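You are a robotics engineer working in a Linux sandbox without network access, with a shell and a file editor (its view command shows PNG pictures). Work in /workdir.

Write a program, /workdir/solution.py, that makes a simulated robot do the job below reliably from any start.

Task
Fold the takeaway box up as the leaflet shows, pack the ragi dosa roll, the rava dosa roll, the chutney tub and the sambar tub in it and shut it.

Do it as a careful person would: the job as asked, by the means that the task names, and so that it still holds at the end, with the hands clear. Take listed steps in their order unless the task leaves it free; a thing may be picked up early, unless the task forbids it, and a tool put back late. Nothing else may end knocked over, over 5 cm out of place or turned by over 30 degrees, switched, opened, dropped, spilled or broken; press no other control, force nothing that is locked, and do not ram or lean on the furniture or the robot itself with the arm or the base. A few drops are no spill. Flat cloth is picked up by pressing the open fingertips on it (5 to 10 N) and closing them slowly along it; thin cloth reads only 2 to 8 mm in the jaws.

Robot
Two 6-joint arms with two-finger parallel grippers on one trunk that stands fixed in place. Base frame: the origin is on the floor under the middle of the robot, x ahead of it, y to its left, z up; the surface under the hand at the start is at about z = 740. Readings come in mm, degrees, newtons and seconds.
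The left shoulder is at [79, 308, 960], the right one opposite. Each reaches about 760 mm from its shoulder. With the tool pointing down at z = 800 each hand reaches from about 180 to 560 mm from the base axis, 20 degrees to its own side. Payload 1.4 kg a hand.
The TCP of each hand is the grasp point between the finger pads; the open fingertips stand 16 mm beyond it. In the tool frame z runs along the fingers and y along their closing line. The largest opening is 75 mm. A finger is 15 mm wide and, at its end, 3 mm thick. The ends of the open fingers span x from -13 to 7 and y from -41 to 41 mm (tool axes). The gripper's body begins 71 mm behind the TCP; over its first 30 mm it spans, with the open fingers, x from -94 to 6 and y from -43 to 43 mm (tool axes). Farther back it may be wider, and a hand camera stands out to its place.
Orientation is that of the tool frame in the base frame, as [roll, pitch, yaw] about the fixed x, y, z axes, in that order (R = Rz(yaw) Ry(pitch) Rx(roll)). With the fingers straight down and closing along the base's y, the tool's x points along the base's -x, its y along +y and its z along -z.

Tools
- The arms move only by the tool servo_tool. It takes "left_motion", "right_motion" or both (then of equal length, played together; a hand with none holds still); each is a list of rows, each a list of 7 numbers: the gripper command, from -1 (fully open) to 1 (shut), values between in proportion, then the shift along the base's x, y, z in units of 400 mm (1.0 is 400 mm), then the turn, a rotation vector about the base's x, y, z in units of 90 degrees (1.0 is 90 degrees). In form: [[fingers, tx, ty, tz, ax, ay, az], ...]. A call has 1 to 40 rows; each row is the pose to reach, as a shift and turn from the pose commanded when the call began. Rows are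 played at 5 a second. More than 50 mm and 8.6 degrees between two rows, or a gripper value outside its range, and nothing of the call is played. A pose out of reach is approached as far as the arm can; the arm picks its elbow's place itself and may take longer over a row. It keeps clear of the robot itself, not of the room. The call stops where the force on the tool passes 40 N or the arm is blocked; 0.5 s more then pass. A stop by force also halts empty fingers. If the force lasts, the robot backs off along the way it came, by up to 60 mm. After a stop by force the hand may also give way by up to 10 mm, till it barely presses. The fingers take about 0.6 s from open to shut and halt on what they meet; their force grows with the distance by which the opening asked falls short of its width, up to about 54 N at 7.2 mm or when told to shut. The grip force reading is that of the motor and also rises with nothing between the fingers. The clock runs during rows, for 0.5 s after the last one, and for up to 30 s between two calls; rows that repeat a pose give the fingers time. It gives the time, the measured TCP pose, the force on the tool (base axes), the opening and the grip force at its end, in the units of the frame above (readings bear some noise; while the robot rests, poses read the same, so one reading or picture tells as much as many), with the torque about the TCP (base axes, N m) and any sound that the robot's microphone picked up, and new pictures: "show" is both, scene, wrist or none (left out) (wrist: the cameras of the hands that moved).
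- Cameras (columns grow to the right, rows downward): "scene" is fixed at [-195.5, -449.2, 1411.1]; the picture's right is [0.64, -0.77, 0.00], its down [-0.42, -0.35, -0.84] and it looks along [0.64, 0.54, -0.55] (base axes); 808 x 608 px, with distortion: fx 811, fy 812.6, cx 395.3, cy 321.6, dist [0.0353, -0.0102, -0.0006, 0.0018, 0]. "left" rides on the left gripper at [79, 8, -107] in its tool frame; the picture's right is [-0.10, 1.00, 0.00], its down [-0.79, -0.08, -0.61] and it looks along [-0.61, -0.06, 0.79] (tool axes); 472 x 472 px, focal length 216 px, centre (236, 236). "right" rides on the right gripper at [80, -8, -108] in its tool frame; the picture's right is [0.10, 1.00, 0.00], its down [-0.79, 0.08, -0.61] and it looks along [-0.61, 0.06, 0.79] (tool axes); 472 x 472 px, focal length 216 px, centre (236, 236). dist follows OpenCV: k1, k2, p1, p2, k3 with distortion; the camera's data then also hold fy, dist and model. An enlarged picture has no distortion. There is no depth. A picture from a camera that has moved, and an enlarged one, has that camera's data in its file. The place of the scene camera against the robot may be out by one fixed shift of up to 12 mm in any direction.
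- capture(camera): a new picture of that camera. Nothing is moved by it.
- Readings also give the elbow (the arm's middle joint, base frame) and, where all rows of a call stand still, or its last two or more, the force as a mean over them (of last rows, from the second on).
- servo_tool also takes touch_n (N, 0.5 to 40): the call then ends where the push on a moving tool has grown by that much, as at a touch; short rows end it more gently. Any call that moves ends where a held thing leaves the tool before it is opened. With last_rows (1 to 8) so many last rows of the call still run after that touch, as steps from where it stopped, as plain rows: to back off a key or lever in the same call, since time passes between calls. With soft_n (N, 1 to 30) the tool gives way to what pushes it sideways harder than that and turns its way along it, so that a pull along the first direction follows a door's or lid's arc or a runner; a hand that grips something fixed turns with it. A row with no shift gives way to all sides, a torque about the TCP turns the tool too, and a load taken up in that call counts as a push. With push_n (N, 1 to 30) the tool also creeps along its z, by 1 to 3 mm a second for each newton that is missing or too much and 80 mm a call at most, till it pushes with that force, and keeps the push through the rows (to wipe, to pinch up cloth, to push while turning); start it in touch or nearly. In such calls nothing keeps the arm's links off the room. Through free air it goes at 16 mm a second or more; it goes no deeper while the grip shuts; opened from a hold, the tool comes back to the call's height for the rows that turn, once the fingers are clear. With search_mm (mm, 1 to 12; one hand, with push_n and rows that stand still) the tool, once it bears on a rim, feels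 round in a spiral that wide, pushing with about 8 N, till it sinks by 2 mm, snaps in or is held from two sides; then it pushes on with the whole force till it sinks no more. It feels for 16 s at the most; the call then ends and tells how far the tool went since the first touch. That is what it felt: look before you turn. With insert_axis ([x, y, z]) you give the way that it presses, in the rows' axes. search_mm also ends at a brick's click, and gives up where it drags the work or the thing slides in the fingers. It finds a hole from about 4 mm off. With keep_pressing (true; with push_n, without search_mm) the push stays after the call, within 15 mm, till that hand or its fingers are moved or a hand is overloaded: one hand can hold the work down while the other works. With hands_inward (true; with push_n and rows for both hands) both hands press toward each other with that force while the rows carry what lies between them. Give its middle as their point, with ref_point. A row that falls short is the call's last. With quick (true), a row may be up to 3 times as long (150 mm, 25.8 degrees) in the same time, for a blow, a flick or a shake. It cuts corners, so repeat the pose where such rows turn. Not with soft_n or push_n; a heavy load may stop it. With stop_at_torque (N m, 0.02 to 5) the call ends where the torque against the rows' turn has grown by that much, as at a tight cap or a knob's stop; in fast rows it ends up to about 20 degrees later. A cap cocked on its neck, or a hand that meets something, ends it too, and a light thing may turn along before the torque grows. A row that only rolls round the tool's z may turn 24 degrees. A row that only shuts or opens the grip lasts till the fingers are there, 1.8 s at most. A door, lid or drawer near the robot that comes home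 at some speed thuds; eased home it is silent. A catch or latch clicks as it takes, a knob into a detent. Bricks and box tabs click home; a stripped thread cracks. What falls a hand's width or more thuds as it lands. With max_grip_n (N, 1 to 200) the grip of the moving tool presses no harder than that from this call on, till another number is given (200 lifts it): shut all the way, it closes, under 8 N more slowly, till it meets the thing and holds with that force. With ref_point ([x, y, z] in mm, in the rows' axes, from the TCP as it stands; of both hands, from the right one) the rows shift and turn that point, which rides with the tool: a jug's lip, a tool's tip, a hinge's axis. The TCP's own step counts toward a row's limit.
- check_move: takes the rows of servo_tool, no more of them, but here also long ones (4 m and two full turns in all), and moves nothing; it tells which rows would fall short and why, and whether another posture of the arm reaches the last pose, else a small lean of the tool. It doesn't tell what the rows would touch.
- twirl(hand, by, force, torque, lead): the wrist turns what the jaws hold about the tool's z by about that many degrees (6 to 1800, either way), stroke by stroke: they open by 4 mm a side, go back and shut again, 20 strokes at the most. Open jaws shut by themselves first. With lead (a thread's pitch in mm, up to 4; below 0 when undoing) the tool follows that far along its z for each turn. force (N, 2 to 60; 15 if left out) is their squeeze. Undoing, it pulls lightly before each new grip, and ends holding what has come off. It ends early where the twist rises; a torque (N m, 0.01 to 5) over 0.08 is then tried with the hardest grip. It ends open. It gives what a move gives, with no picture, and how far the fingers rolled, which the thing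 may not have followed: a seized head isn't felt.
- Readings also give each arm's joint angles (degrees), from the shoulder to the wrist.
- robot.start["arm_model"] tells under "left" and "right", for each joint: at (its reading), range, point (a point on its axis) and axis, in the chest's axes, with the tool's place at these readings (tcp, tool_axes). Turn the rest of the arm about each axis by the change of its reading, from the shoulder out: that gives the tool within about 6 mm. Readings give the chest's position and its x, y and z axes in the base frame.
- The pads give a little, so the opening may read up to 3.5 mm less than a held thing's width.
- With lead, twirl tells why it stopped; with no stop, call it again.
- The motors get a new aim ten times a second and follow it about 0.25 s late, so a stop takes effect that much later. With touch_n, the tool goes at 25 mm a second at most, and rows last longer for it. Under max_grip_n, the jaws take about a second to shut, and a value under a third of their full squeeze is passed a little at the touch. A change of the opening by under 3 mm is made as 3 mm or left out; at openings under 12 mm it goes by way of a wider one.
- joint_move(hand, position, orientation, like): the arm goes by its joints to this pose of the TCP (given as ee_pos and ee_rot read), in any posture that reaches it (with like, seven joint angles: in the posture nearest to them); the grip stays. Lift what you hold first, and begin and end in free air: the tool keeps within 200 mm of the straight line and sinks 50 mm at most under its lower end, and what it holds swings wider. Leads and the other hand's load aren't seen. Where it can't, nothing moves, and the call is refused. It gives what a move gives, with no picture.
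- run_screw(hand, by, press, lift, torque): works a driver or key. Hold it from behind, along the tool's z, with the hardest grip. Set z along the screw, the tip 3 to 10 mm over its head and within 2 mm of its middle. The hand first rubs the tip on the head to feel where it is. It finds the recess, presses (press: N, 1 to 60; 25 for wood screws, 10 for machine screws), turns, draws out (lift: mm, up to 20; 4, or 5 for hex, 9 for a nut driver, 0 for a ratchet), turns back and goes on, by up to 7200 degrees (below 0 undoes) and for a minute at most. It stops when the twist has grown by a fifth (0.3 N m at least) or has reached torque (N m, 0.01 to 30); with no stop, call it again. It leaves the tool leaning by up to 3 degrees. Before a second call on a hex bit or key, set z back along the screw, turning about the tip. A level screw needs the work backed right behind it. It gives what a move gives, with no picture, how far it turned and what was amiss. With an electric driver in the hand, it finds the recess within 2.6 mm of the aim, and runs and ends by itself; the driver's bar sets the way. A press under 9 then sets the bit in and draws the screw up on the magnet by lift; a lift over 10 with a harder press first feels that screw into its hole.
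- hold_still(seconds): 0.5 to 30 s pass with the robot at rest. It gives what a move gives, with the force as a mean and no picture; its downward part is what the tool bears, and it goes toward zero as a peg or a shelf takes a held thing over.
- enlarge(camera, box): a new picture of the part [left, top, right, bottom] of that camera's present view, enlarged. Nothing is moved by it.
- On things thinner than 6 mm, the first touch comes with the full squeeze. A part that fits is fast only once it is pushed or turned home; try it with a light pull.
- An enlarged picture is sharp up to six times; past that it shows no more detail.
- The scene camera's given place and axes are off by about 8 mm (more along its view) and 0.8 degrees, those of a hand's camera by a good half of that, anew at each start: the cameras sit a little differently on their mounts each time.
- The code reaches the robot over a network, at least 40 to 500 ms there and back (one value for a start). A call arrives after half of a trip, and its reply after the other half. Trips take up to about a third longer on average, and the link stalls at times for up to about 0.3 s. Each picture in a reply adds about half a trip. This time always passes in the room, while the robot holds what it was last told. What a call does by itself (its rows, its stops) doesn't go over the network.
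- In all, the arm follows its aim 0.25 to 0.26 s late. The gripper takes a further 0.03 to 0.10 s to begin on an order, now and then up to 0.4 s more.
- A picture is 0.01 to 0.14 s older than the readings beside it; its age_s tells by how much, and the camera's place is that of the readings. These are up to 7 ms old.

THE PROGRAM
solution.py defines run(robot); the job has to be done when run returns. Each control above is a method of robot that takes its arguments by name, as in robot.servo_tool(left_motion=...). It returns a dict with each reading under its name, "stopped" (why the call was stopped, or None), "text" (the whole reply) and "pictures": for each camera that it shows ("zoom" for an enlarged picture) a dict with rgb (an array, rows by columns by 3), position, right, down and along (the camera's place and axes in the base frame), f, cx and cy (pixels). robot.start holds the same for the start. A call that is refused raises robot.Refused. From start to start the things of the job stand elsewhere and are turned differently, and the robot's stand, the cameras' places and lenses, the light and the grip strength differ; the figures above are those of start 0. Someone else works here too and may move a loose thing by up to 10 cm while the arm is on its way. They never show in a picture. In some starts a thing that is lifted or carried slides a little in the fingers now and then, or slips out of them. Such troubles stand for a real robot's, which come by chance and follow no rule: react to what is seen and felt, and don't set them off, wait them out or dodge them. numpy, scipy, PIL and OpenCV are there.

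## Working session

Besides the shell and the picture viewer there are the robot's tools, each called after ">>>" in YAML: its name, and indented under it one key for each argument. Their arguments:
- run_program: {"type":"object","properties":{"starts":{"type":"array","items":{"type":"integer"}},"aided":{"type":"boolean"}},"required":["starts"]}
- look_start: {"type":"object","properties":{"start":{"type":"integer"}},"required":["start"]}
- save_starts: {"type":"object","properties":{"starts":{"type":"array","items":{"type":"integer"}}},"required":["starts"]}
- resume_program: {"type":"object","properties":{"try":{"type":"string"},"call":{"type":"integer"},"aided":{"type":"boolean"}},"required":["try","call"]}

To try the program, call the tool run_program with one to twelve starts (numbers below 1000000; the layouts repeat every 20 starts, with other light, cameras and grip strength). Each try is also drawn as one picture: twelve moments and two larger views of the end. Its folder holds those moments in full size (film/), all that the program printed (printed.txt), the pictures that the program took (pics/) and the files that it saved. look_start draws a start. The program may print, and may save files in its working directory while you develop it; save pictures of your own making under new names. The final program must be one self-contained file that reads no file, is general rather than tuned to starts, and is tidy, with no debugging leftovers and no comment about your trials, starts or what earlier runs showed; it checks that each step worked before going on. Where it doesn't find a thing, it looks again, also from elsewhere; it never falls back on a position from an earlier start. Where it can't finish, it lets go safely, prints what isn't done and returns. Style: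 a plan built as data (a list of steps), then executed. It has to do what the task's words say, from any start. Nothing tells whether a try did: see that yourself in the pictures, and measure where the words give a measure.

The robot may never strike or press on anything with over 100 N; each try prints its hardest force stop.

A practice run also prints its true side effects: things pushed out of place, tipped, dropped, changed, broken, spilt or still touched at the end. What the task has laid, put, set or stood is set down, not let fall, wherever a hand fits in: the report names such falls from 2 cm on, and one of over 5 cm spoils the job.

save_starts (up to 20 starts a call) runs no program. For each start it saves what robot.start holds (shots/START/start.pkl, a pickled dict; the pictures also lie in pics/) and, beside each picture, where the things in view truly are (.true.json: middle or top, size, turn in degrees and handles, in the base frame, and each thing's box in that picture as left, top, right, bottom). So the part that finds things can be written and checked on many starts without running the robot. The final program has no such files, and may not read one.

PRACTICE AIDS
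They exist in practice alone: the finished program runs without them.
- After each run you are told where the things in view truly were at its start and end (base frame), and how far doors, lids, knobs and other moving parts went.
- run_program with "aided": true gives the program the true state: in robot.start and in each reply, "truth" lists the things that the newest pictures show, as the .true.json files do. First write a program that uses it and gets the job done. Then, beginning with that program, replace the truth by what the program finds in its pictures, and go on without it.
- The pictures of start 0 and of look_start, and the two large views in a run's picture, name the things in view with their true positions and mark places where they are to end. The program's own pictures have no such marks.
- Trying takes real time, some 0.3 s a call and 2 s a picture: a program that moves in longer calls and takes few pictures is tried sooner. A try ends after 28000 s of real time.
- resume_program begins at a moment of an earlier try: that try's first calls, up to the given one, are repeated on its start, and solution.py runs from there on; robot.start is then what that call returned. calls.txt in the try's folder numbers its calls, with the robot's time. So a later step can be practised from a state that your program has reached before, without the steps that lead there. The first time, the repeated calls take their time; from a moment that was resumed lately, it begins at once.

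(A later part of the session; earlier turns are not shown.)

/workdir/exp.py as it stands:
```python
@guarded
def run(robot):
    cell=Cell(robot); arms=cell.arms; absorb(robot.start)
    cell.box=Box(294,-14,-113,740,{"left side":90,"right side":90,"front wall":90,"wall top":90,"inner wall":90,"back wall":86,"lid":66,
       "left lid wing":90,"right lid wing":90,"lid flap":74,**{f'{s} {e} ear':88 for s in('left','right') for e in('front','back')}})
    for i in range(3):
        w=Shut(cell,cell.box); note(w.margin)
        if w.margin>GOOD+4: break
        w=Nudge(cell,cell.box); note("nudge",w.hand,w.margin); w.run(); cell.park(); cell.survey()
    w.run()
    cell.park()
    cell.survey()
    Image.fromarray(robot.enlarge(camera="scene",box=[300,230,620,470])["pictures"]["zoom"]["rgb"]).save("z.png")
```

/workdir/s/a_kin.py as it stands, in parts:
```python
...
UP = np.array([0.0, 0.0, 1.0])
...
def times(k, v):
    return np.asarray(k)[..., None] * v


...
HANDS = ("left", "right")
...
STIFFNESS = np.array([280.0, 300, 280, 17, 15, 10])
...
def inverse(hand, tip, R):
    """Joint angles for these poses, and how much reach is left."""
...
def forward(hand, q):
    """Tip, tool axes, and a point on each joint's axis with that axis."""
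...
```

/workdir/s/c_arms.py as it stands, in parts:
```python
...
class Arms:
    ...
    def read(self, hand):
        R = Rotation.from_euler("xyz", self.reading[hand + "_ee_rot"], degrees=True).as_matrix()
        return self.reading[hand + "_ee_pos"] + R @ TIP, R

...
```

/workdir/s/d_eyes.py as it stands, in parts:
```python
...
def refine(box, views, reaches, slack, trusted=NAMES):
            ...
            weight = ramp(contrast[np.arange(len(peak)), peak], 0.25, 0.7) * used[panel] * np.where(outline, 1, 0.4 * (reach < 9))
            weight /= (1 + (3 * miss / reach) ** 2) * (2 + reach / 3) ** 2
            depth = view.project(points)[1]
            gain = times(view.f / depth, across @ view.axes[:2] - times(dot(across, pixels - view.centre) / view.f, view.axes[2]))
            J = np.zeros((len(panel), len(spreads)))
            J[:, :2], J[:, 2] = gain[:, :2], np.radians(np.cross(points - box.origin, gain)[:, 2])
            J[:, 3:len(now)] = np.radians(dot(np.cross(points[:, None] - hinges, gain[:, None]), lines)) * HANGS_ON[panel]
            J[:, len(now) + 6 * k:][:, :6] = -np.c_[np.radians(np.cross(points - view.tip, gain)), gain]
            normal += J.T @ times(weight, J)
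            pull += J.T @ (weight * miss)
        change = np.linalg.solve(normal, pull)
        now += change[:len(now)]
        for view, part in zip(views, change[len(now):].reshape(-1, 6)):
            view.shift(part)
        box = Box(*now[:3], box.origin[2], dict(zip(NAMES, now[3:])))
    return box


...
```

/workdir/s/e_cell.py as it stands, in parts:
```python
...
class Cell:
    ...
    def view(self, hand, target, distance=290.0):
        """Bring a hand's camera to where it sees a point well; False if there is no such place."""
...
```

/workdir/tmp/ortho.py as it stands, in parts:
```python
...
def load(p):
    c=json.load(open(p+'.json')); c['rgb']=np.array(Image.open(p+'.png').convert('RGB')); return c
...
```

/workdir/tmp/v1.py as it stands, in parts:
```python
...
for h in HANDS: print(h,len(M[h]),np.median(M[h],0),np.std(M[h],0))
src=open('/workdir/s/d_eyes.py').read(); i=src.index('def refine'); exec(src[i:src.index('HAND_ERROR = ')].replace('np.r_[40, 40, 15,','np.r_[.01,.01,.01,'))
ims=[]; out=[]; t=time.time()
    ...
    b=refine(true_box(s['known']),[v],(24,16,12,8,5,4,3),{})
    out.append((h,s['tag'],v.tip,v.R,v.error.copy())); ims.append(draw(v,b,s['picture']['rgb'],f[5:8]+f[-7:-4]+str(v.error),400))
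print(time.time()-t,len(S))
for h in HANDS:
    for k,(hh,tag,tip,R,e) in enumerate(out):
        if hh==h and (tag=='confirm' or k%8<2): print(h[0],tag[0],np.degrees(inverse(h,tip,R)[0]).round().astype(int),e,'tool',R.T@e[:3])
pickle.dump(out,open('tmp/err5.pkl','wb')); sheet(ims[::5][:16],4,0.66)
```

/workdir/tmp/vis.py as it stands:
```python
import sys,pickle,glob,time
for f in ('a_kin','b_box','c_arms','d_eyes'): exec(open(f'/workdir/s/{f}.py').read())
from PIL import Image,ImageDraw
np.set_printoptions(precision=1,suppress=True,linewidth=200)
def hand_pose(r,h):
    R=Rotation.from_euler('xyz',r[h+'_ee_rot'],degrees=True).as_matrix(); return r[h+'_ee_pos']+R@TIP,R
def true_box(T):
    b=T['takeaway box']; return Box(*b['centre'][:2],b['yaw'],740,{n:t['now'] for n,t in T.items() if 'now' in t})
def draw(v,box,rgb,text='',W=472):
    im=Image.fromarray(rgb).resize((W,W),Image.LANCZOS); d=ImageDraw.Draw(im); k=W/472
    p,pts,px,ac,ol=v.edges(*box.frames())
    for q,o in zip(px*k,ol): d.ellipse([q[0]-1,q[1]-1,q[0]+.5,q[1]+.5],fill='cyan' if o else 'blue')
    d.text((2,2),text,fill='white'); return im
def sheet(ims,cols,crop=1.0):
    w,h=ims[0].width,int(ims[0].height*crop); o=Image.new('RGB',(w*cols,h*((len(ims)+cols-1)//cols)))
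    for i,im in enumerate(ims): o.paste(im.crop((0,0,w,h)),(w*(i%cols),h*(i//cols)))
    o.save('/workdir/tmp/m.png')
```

View /workdir/tmp/m.png

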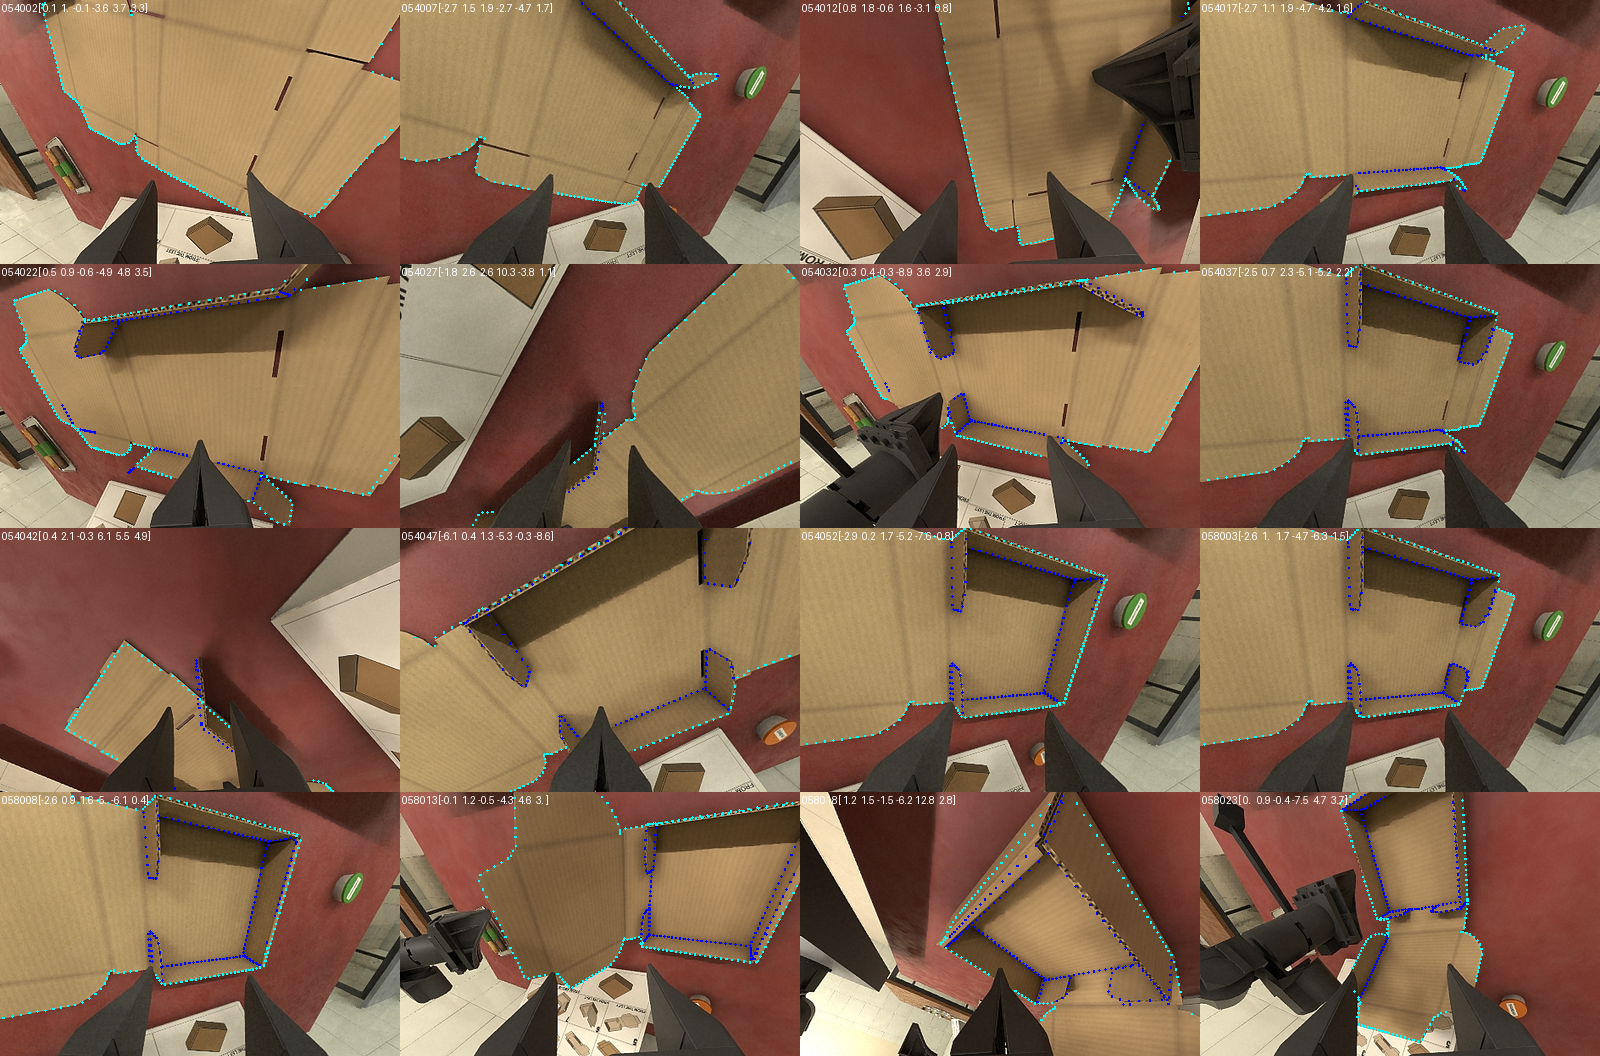

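```bash
cd /workdir; python3 - <<'E'
s=open('s/d_eyes.py').read()
s=s.replace("            normal += J.T @ times(weight, J)\n","            view.certainty = (J.T @ times(weight, J))[len(now) + 6 * k:, len(now) + 6 * k:][:6, :6]\n            normal += J.T @ times(weight, J)\n")
open('s/d_eyes.py','w').write(s)
s=open('tmp/v1.py').read()
s=s.replace("v.error.copy()))","v.error.copy(),v.certainty))").replace("for k,(hh,tag,tip,R,e) in enumerate(out):\n        if hh==h and","for k,(hh,tag,tip,R,e,_) in enumerate(out):\n        if 0 and hh==h and")
open('tmp/v1.py','w').write(s)
E
python3 tmp/v1.py; cat > tmp/v2.py <<'E'
exec(open('/workdir/tmp/vis.py').read())
D=pickle.load(open('tmp/err5.pkl','rb'))
def basis(h,tip,R,kind):
    q=inverse(h,tip,R)[0]; _,_,P,A=forward(h,q)
    J=np.c_[A,np.radians(np.cross(A,tip-P))].T   # per degree
    cols=[J]; sig=[np.ones(6)*2]
    if 'g' in kind:
        hand=tip+R@[-20,0,-120]; masses=[(hand,.9,6),(P[3],.6,3),((P[2]+P[3])/2,.5,3),(P[2],.8,2),((P[1]+P[2])/2,.6,2)]
        tq=np.array([sum(m*9.8*np.cross(c-P[j],-UP)@A[j]/1000 for c,m,n in masses if j<n) for j in range(6)])
        cols.append(J*np.degrees(tq/STIFFNESS)); sig.append(np.ones(6)*.5)
    if 't' in kind: cols.append(np.r_[np.zeros((3,3)),R]); sig.append(np.ones(3)*8)
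    if 'r' in kind: cols.append(np.r_[R,np.zeros((3,3))]); sig.append(np.ones(3)*2)
    if 'b' in kind: cols.append(np.r_[np.zeros((3,3)),np.eye(3)]); sig.append(np.ones(3)*5)
    if 's' in kind: cols.append(J*(q-[0,.6,1.6,.9,0,0])); sig.append(np.ones(6)*1.5)
    return np.hstack(cols),np.concatenate(sig)
for h in HANDS:
  d=[x for x in D if x[0]==h]
  for kind in ('','t','g','tg','tr','tb','ts','tgrbs'):
    W=[np.linalg.inv(np.linalg.inv(x[5]+1e-6*np.eye(6))+np.diag(np.array([.3,.3,.3,1,1,1])**2)) for x in d]; w=np.ones(len(d))
    B=[basis(h,x[2],x[3],kind) for x in d]
    for it in range(6):
        N=np.diag(B[0][1]**-2.)+sum(k*b.T@Wi@b for (b,_),Wi,k in zip(B,W,w)); p=np.linalg.solve(N,sum(k*b.T@Wi@x[4] for (b,_),Wi,x,k in zip(B,W,d,w)))
        r=np.array([x[4]-b@p for (b,_),x in zip(B,d)]); chi=np.array([ri@Wi@ri for ri,Wi in zip(r,W)]); w=1/(1+chi/8)
    print(h[0],kind.ljust(6),'chi %.1f %.1f'%(np.median(chi),np.percentile(chi,80)),np.percentile(np.abs(r),80,axis=0),p)
E
python3 tmp/v2.py
```

```text
left 22 [-2.6  0.3 -1.3] [0.6 0.4 0.5]
right 23 [-4.5 -0.2  2.5] [3.1 1.  3.5]
1.6584224700927734 81
l        chi 5.1 25.3 [0.5 1.  0.6 3.4 3.3 2.9] [ 0.2 -0.7  0.2  1.6 -0.1  0.6]
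l t      chi 4.5 18.5 [0.5 1.  0.6 4.2 1.9 3.2] [ 0.3  0.3 -0.4  1.1 -0.1  0.6  3.9 -0.7 -4.3]
l g      chi 4.3 20.9 [0.5 0.8 0.5 3.9 3.4 3.3] [ 0.3 -1.1  0.   1.5  0.1  0.4  0.   0.2  0.3  0.3 -0.2  0.6]
l tg     chi 3.2 12.6 [0.6 0.9 0.5 4.1 1.7 3.3] [ 0.3  0.5 -0.5  1.1 -0.   0.4  0.  -0.1  0.3  0.3 -0.2  0.5  3.9 -1.3 -4.6]
l tr     chi 4.3 20.1 [0.6 1.  0.5 3.7 1.7 3.4] [ 0.3 -0.2  0.2  0.7 -0.2  0.2  3.3 -0.8 -3.8 -0.2  0.4  0.3]
l tb     chi 3.6 11.4 [0.5 0.9 0.5 3.7 1.3 3.4] [-0.4 -0.7  0.6  0.9 -0.1 -0.   3.9 -0.7 -5.9  5.5  2.7 -3.5]
l ts     chi 4.7 13.0 [0.7 1.1 0.5 4.3 1.9 3.3] [ 0.   0.6 -0.5  0.9  0.1  0.5  4.3 -0.5 -6.5 -0.2 -0.5  0.1 -0.   0.5 -0. ]
l tgrbs  chi 3.6 7.6 [0.6 0.8 0.5 3.6 1.5 3.2] [-0.  -1.2  0.8  0.7 -0.2 -0.   0.   0.3  0.4  0.4  0.2  0.5  5.2 -0.8 -4.5 -0.1  0.  -0.   7.   1.6 -1.1  0.5  0.2  0.4  0.5  0.6 -0. ]
r        chi 5.3 21.1 [0.7 1.1 0.5 2.9 4.5 2.4] [ 0.4  0.8 -2.2  3.9 -1.9 -1.8]
r t      chi 4.9 14.2 [0.7 1.2 0.5 3.3 2.7 2.1] [ 0.3  1.5 -2.5  3.4 -1.9 -1.9  3.5  0.8 -3.5]
r g      chi 5.1 15.5 [0.8 0.9 0.5 2.9 4.  2.3] [ 0.4  1.  -1.9  3.8 -2.4 -1.7  0.  -0.2 -0.3  0.2 -0.4  0.3]
r tg     chi 3.8 9.1 [0.9 0.9 0.5 2.8 2.5 2.9] [ 0.3  2.4 -2.2  3.1 -2.4 -1.7  0.  -0.4 -0.2  0.2 -0.5  0.3  3.7  1.4 -5.2]
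r tr     chi 4.1 9.9 [0.5 1.  0.4 2.4 2.6 2.1] [ 0.1  0.8 -1.3  2.3 -1.5 -0.9  3.3  0.5 -2.6  0.7  0.8 -0.9]
r tb     chi 2.7 12.5 [0.7 1.  0.4 2.2 1.9 3. ] [ 0.9  0.5 -0.4  2.4 -1.9 -1.3  4.5  0.  -6.   9.1 -0.2  0.3]
r ts     chi 3.2 12.3 [1.  0.9 0.4 2.7 2.6 2.3] [ 0.8  2.4 -2.9  3.2 -2.2 -1.7  4.4  0.5 -7.8 -0.7 -0.4  0.5  0.1  0.6  0.1]
r tgrbs  chi 2.4 6.7 [0.5 0.8 0.4 1.8 1.7 2.1] [ 0.6  0.6 -0.6  1.6 -1.7 -0.7  0.   0.2  0.1  0.3  0.4 -0.1  5.7 -0.2 -3.5  0.4  0.7 -0.7  5.9 -1.   3.6 -0.   0.1  0.6  0.7  0.8  0.1]
```

```bash
cd /workdir && wc -l s/*.py exp.py
```

```text
  179 s/a_kin.py
   98 s/b_box.py
  130 s/c_arms.py
  204 s/d_eyes.py
   62 s/d_truth.py
   32 s/e2_truth.py
  223 s/e_cell.py
  696 s/f_ops.py
   13 exp.py
 1637 total
```

```bash
cd /workdir && cat s/a_kin.py s/b_box.py
```

```text
"""Fold a takeaway box, pack two dosa rolls and two tubs in it, and shut it.

Lengths are in mm, angles in degrees (joint angles in radians), forces in N.
A hand's pose is the point between its fingertips and the tool's axes.
"""
import itertools
import re

import cv2
import numpy as np
from scipy.spatial import cKDTree
from scipy.spatial.transform import Rotation

# ---------------------------------------------------------------- geometry

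UP = np.array([0.0, 0.0, 1.0])


def cos(degrees):
    return np.cos(np.radians(degrees))


def sin(degrees):
    return np.sin(np.radians(degrees))


def wrap(degrees):
    return (degrees + 180) % 360 - 180


def dot(a, b):
    return np.sum(a * b, axis=-1)


def norm(v):
    return np.linalg.norm(v, axis=-1)


def unit(v):
    return np.asarray(v, float) / norm(v)[..., None]


def times(k, v):
    return np.asarray(k)[..., None] * v


def mix(a, b, degrees):
    """The direction that lies so many degrees from a toward b."""
    return times(cos(degrees), a) + times(sin(degrees), b)


def heading(degrees):
    return mix(np.array([1.0, 0, 0]), np.array([0, 1.0, 0]), degrees)


def turn(axis, degrees):
    return Rotation.from_rotvec(times(np.radians(degrees), unit(axis))).as_matrix()


def aim(z, x):
    """Tool axes with the fingers along z and the camera toward x."""
    z, x = np.broadcast_arrays(unit(z), x)
    x = unit(x - times(dot(x, z), z))
    return np.stack([x, np.cross(z, x), z], axis=-1)


# -------------------------------------------------------------------- arms

HANDS = ("left", "right")
OTHER = {"left": "right", "right": "left"}
SHOULDER = {"left": np.array([60.0, 300, 960]), "right": np.array([60.0, -300, 960])}
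OFFSET, UPPER_ARM, FOREARM, WRIST, CRANK = 20.0, 264.0, 252.2, 73.9, np.radians(13.8)
HAND = np.array([44.0, 0, 182.4])
TIP = np.array([0, 0, 16.0])
OPEN = 75.0
LIMITS = np.radians([[-110, 110], [-88, 118], [-90, 170], [-88, 88], [-88, 88], [-118, 118]])
STIFFNESS = np.array([280.0, 300, 280, 17, 15, 10])
FLEX = np.array([0.25, 0.25, 0.25, 0.1, 0.1, 0.1])  # share of a joint's lag by which its link bends unseen
CHEST = np.array([30.0, 0, 864]), np.array([140.0, 420, 28])

# Balls that cover a hand: x, y, distance behind the tips, radius, and the
# radius that the robot's own collision check keeps free.
FINGER_BALLS = np.array([(0, 2, 6, 6, 8), (-3, 3, 18, 9, 10), (-9, 3, 33, 12, 15), (-22, 6, 60, 17, 24),
                         (3, 2, 36, 9, 9), (6, 3, 56, 12, 12), (-8, 8, 72, 15, 15), (-55, 12, 80, 19, 20)], float)
BODY_BALLS = np.array([(-20, 20, 104, 25, 28), (-20, -20, 104, 25, 28), (-68, 20, 104, 26, 28),
                       (-68, -20, 104, 26, 28), (-44, 0, 145, 34, 34), (-44, 0, 185, 40, 42),
                       (80, 0, 123, 25, 26), (45, 0, 143, 12, 12), (15, 0, 160, 12, 12)], float)
HAND_BALLS = np.vstack([FINGER_BALLS, FINGER_BALLS * [1, -1, 1, 1, 1], BODY_BALLS])
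JAW_SIDE = np.r_[np.ones(len(FINGER_BALLS)), -np.ones(len(FINGER_BALLS)), np.zeros(len(BODY_BALLS))]
ARM_RADII = [40, 54, 40, 40, 40, 50]
BEHIND = np.r_[HAND_BALLS[:, 2], [200] * len(ARM_RADII)]
RADII, GUARD_RADII = np.r_[HAND_BALLS[:, 3], ARM_RADII], np.r_[HAND_BALLS[:, 4], ARM_RADII]


def inverse(hand, tip, R):
    """Joint angles for these poses, and how much reach is left."""
    d = tip - R @ HAND - SHOULDER[hand]
    azimuth = np.arctan2(d[..., 1], d[..., 0])
    out = heading(np.degrees(azimuth))
    side = np.cross(UP, out)
    z, x = R[..., 2], R[..., 0]
    link = unit(z - times(dot(z, side), side))
    d = d - WRIST * link - OFFSET * out
    span = norm(d)
    rise = np.arctan2(d[..., 2], dot(d, out)) + np.arccos(
        np.clip((UPPER_ARM ** 2 + span ** 2 - FOREARM ** 2) / (2 * UPPER_ARM * span), -1, 1))
    fore = np.arctan2(d[..., 2] - UPPER_ARM * np.sin(rise), dot(d, out) - UPPER_ARM * np.cos(rise))
    pitch = (fore - np.arctan2(link[..., 2], dot(link, out)) - CRANK + np.pi) % (2 * np.pi) - np.pi
    x0 = np.cross(side, link)
    q = [azimuth, np.pi / 2 - rise, rise - fore + CRANK, pitch, np.arcsin(np.clip(dot(z, side), -1, 1)),
         np.arctan2(dot(np.cross(x0, x), z), dot(x0, x))]
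    return np.stack(q, axis=-1), UPPER_ARM + FOREARM - span


def forward(hand, q):
    """Tip, tool axes, and a point on each joint's axis with that axis."""
    q = np.moveaxis(np.degrees(q), -1, 0)
    out = heading(q[0])
    side = np.cross(UP, out)
    fore = 90 - q[1] - q[2] + np.degrees(CRANK)
    link = mix(out, UP, 90 - q[1] - q[2] - q[3])
    shoulder = SHOULDER[hand] + OFFSET * out
    elbow = shoulder + UPPER_ARM * mix(out, UP, 90 - q[1])
    pitch = elbow + FOREARM * mix(out, UP, fore)
    wrist = pitch + WRIST * link
    z, x0 = mix(link, side, q[4]), np.cross(side, link)
    R = aim(z, mix(x0, np.cross(z, x0), q[5]))
    points = np.stack(np.broadcast_arrays(SHOULDER[hand], shoulder, elbow, pitch, wrist, wrist), axis=-2)
    axes = np.stack(np.broadcast_arrays(UP, side, side, side, -x0, z), axis=-2)
    return wrist + R @ HAND, R, points, axes


def levers(hand, q, at):
    """Joint torques (N m) for each newton along x, y and z at a point."""
    _, _, points, axes = forward(hand, q)
    return np.cross(axes, np.asarray(at)[..., None, :] - points) / 1000


def pushing(hand, tip, R, force, at=None):
    """The pose to command so that the soft arm, held at this pose, pushes with this force."""
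    q, _ = inverse(hand, tip, R)
    torque = dot(levers(hand, q, tip if at is None else at), np.asarray(force, float)[..., None, :])
    return forward(hand, q + torque / STIFFNESS * (1 + FLEX))[:2]


def overhang(R):
    """How far the lowest corner of the shut fingers lies below their tip."""
    return np.maximum(13 * R[..., 2, 0], -7 * R[..., 2, 0]) + 3 * np.abs(R[..., 2, 1])


def body(hand, tip, R, width):
    """Centres of the balls that cover the arm, and its margin to joint ends, reach and chest."""
    q, reach = inverse(hand, tip, R)
    _, _, points, axes = forward(hand, q)
    local = HAND_BALLS[:, :3] * [1, 1, -1] + times(times(np.asarray(width) / 2, JAW_SIDE), np.array([0, 1, 0]))
    on_hand = np.asarray(tip)[..., None, :] + local @ np.swapaxes(R, -1, -2)
    elbow, pitch = points[..., 2, :], points[..., 3, :]
    on_arm = [points[..., 4, :] + 66 * axes[..., 4, :]] + [pitch + (elbow - pitch) * k / 4 for k in range(5)]
    balls = np.concatenate([on_hand, np.stack(on_arm, axis=-2)], axis=-2)
    joints = 2 * np.degrees(np.minimum(q - LIMITS[:, 0], LIMITS[:, 1] - q)).min(axis=-1)
    chest = (norm(np.maximum(np.abs(balls - CHEST[0]) - CHEST[1], 0)) - GUARD_RADII).min(axis=-1) - 15
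    return balls, np.minimum(np.minimum(joints, reach), chest)


def arm_gap(balls, others):
    """Room between one arm in each of its poses and the other in the worst of its poses."""
    flat, others = balls.reshape(-1, 3), others.reshape(-1, 3)
    squares = dot(flat, flat)[:, None] + dot(others, others) - 2 * flat @ others.T
    gaps = np.sqrt(np.maximum(squares, 0)) - np.resize(GUARD_RADII, len(others))
    return (gaps.min(axis=1).reshape(balls.shape[:-1]) - GUARD_RADII).min(axis=-1) - 12


def clearance(balls, tree, skip_fingertips=False):
    """Room between an arm and a cloud of points."""
    room = tree.query(balls, distance_upper_bound=150)[0].clip(max=150) - RADII
    if skip_fingertips:
        room = room[..., BEHIND > 25]
    return room.min(axis=-1)


# ----------------------------------------------------------------- the box

# In the box's frame u runs across and v toward the lid, from the middle of the base.
CARD = 3.0
SIDE_U, END_V, EAR_V, WALL = 91.6, 96.5, 93.2, 53.1
LID_V, FLAP_V, WING_U = 149.6, 332.8, 87.0


def panel_table():
    """name: (parent, point on the crease, direction away from the crease, outline), all as it lies flat."""
    def strip(u0, v0, u1, v1):
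        return [(-u0, v0), (u0, v0), (u1, v1), (-u1, v1)]

    table = {
        "base": (None, (0, 0), (0, 1), strip(SIDE_U, -END_V, SIDE_U, END_V)),
        "front wall": ("base", (0, -END_V), (0, -1), strip(93.5, -END_V, 93.5, -149.7)),
        "wall top": ("front wall", (0, -149.7), (0, -1), strip(89.5, -149.7, 89.5, -156.3)),
        "inner wall": ("wall top", (0, -156.3), (0, -1), strip(89.5, -156.3, 86.5, -207.5)),
        "back wall": ("base", (0, END_V), (0, 1), strip(92, END_V, 92, LID_V)),
        "lid": ("back wall", (0, LID_V), (0, 1), strip(WING_U, LID_V, WING_U, FLAP_V)),
        "lid flap": ("lid", (0, FLAP_V), (0, 1), strip(82, FLAP_V, 70, 377)),
    }
    for s, side in SIDES.items():
        table[f"{side} side"] = ("base", (s * SIDE_U, 0), (s, 0),
                                 [(s * SIDE_U, -94), (s * 144.8, -94), (s * 144.8, 94), (s * SIDE_U, 94)])
        wing = [(WING_U, 155), (110, 167), (125, 184), (133, 204), (133, 307), (WING_U, 325)]
        table[f"{side} lid wing"] = ("lid", (s * WING_U, 0), (s, 0), [(s * u, v) for u, v in wing])
        for t, end in ENDS.items():
            ear = [(95, EAR_V), (143, EAR_V), (143, 133), (133, 153), (95, 153)]
            table[f"{side} {end} ear"] = (f"{side} side", (0, t * EAR_V), (0, t), [(s * u, t * v) for u, v in ear])
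    return table


SIDES, ENDS = {1: "right", -1: "left"}, {-1: "front", 1: "back"}
PANELS = panel_table()
NAMES = list(PANELS)
PARENTS = [NAMES.index(parent or "base") for parent, _, _, _ in PANELS.values()]
CREASES = np.array([(*crease, 0.0) for _, crease, _, _ in PANELS.values()])
CREASE_LINES = np.array([(away[1], -away[0], 0.0) for _, _, away, _ in PANELS.values()])


def spread(outline, step=10):
    """Points all over a convex outline."""
    outline = np.array(outline, np.float32)
    rim = [np.linspace(a, b, int(norm(b - a) / step) + 1, endpoint=False)
           for a, b in zip(outline, np.roll(outline, -1, axis=0))]
    grid = itertools.product(*(np.arange(lo + step, hi, step) for lo, hi in zip(outline.min(0), outline.max(0))))
    inside = [p for p in grid if cv2.pointPolygonTest(outline, (float(p[0]), float(p[1])), False) > 0]
    return np.vstack(rim + [np.reshape(inside, (-1, 2))])


PANEL_POINTS = {name: spread(panel[3]) for name, panel in PANELS.items()}


class Box:
    """Where the box stands and how far each panel is folded."""

    def __init__(self, x, y, yaw, level, angles=None):
        self.origin, self.yaw = np.array([x, y, level], float), yaw
        self.U, self.V = heading(yaw), heading(yaw + 90)
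        self.angles, self.cache = {**dict.fromkeys(PANELS, 0.0), **(angles or {})}, None

    def moved(self, x, y, yaw):
        return Box(x, y, yaw, self.origin[2], self.angles)

    def folded(self, angles):
        return Box(*self.origin[:2], self.yaw, self.origin[2], {**self.angles, **angles})

    def at(self, u, v, z=0.0):
        return self.origin + times(u, self.U) + times(v, self.V) + times(z, UP)

    def frames(self):
        """For each panel, the shift and axes that take its flat (u, v, 0) into the room."""
        if self.cache is None:
            bends = turn(CREASE_LINES, [self.angles[name] for name in NAMES])
            shifts, axes = [self.origin + UP * CARD / 2], [np.column_stack([self.U, self.V, UP])]
            for parent, crease, bend in zip(PARENTS[1:], CREASES[1:], bends[1:]):
                axes.append(axes[parent] @ bend)
                shifts.append(shifts[parent] + (axes[parent] - axes[-1]) @ crease)
            self.cache = np.array(shifts), np.array(axes)
        return self.cache

    def frame(self, name):
        return [part[NAMES.index(name)] for part in self.frames()]

    def on(self, name, flat):
        shift, axes = self.frame(name)
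        return shift + np.asarray(flat, float) @ axes[:, :2].T

    def points(self, without=()):
        return np.vstack([self.on(name, PANEL_POINTS[name]) for name in PANELS if name not in without])

    def change_to(self, other):
        """Shift and turn that take points on this box to the same points on the other."""
        spin = turn(UP, other.yaw - self.yaw)
        return other.origin - spin @ self.origin, spin
```

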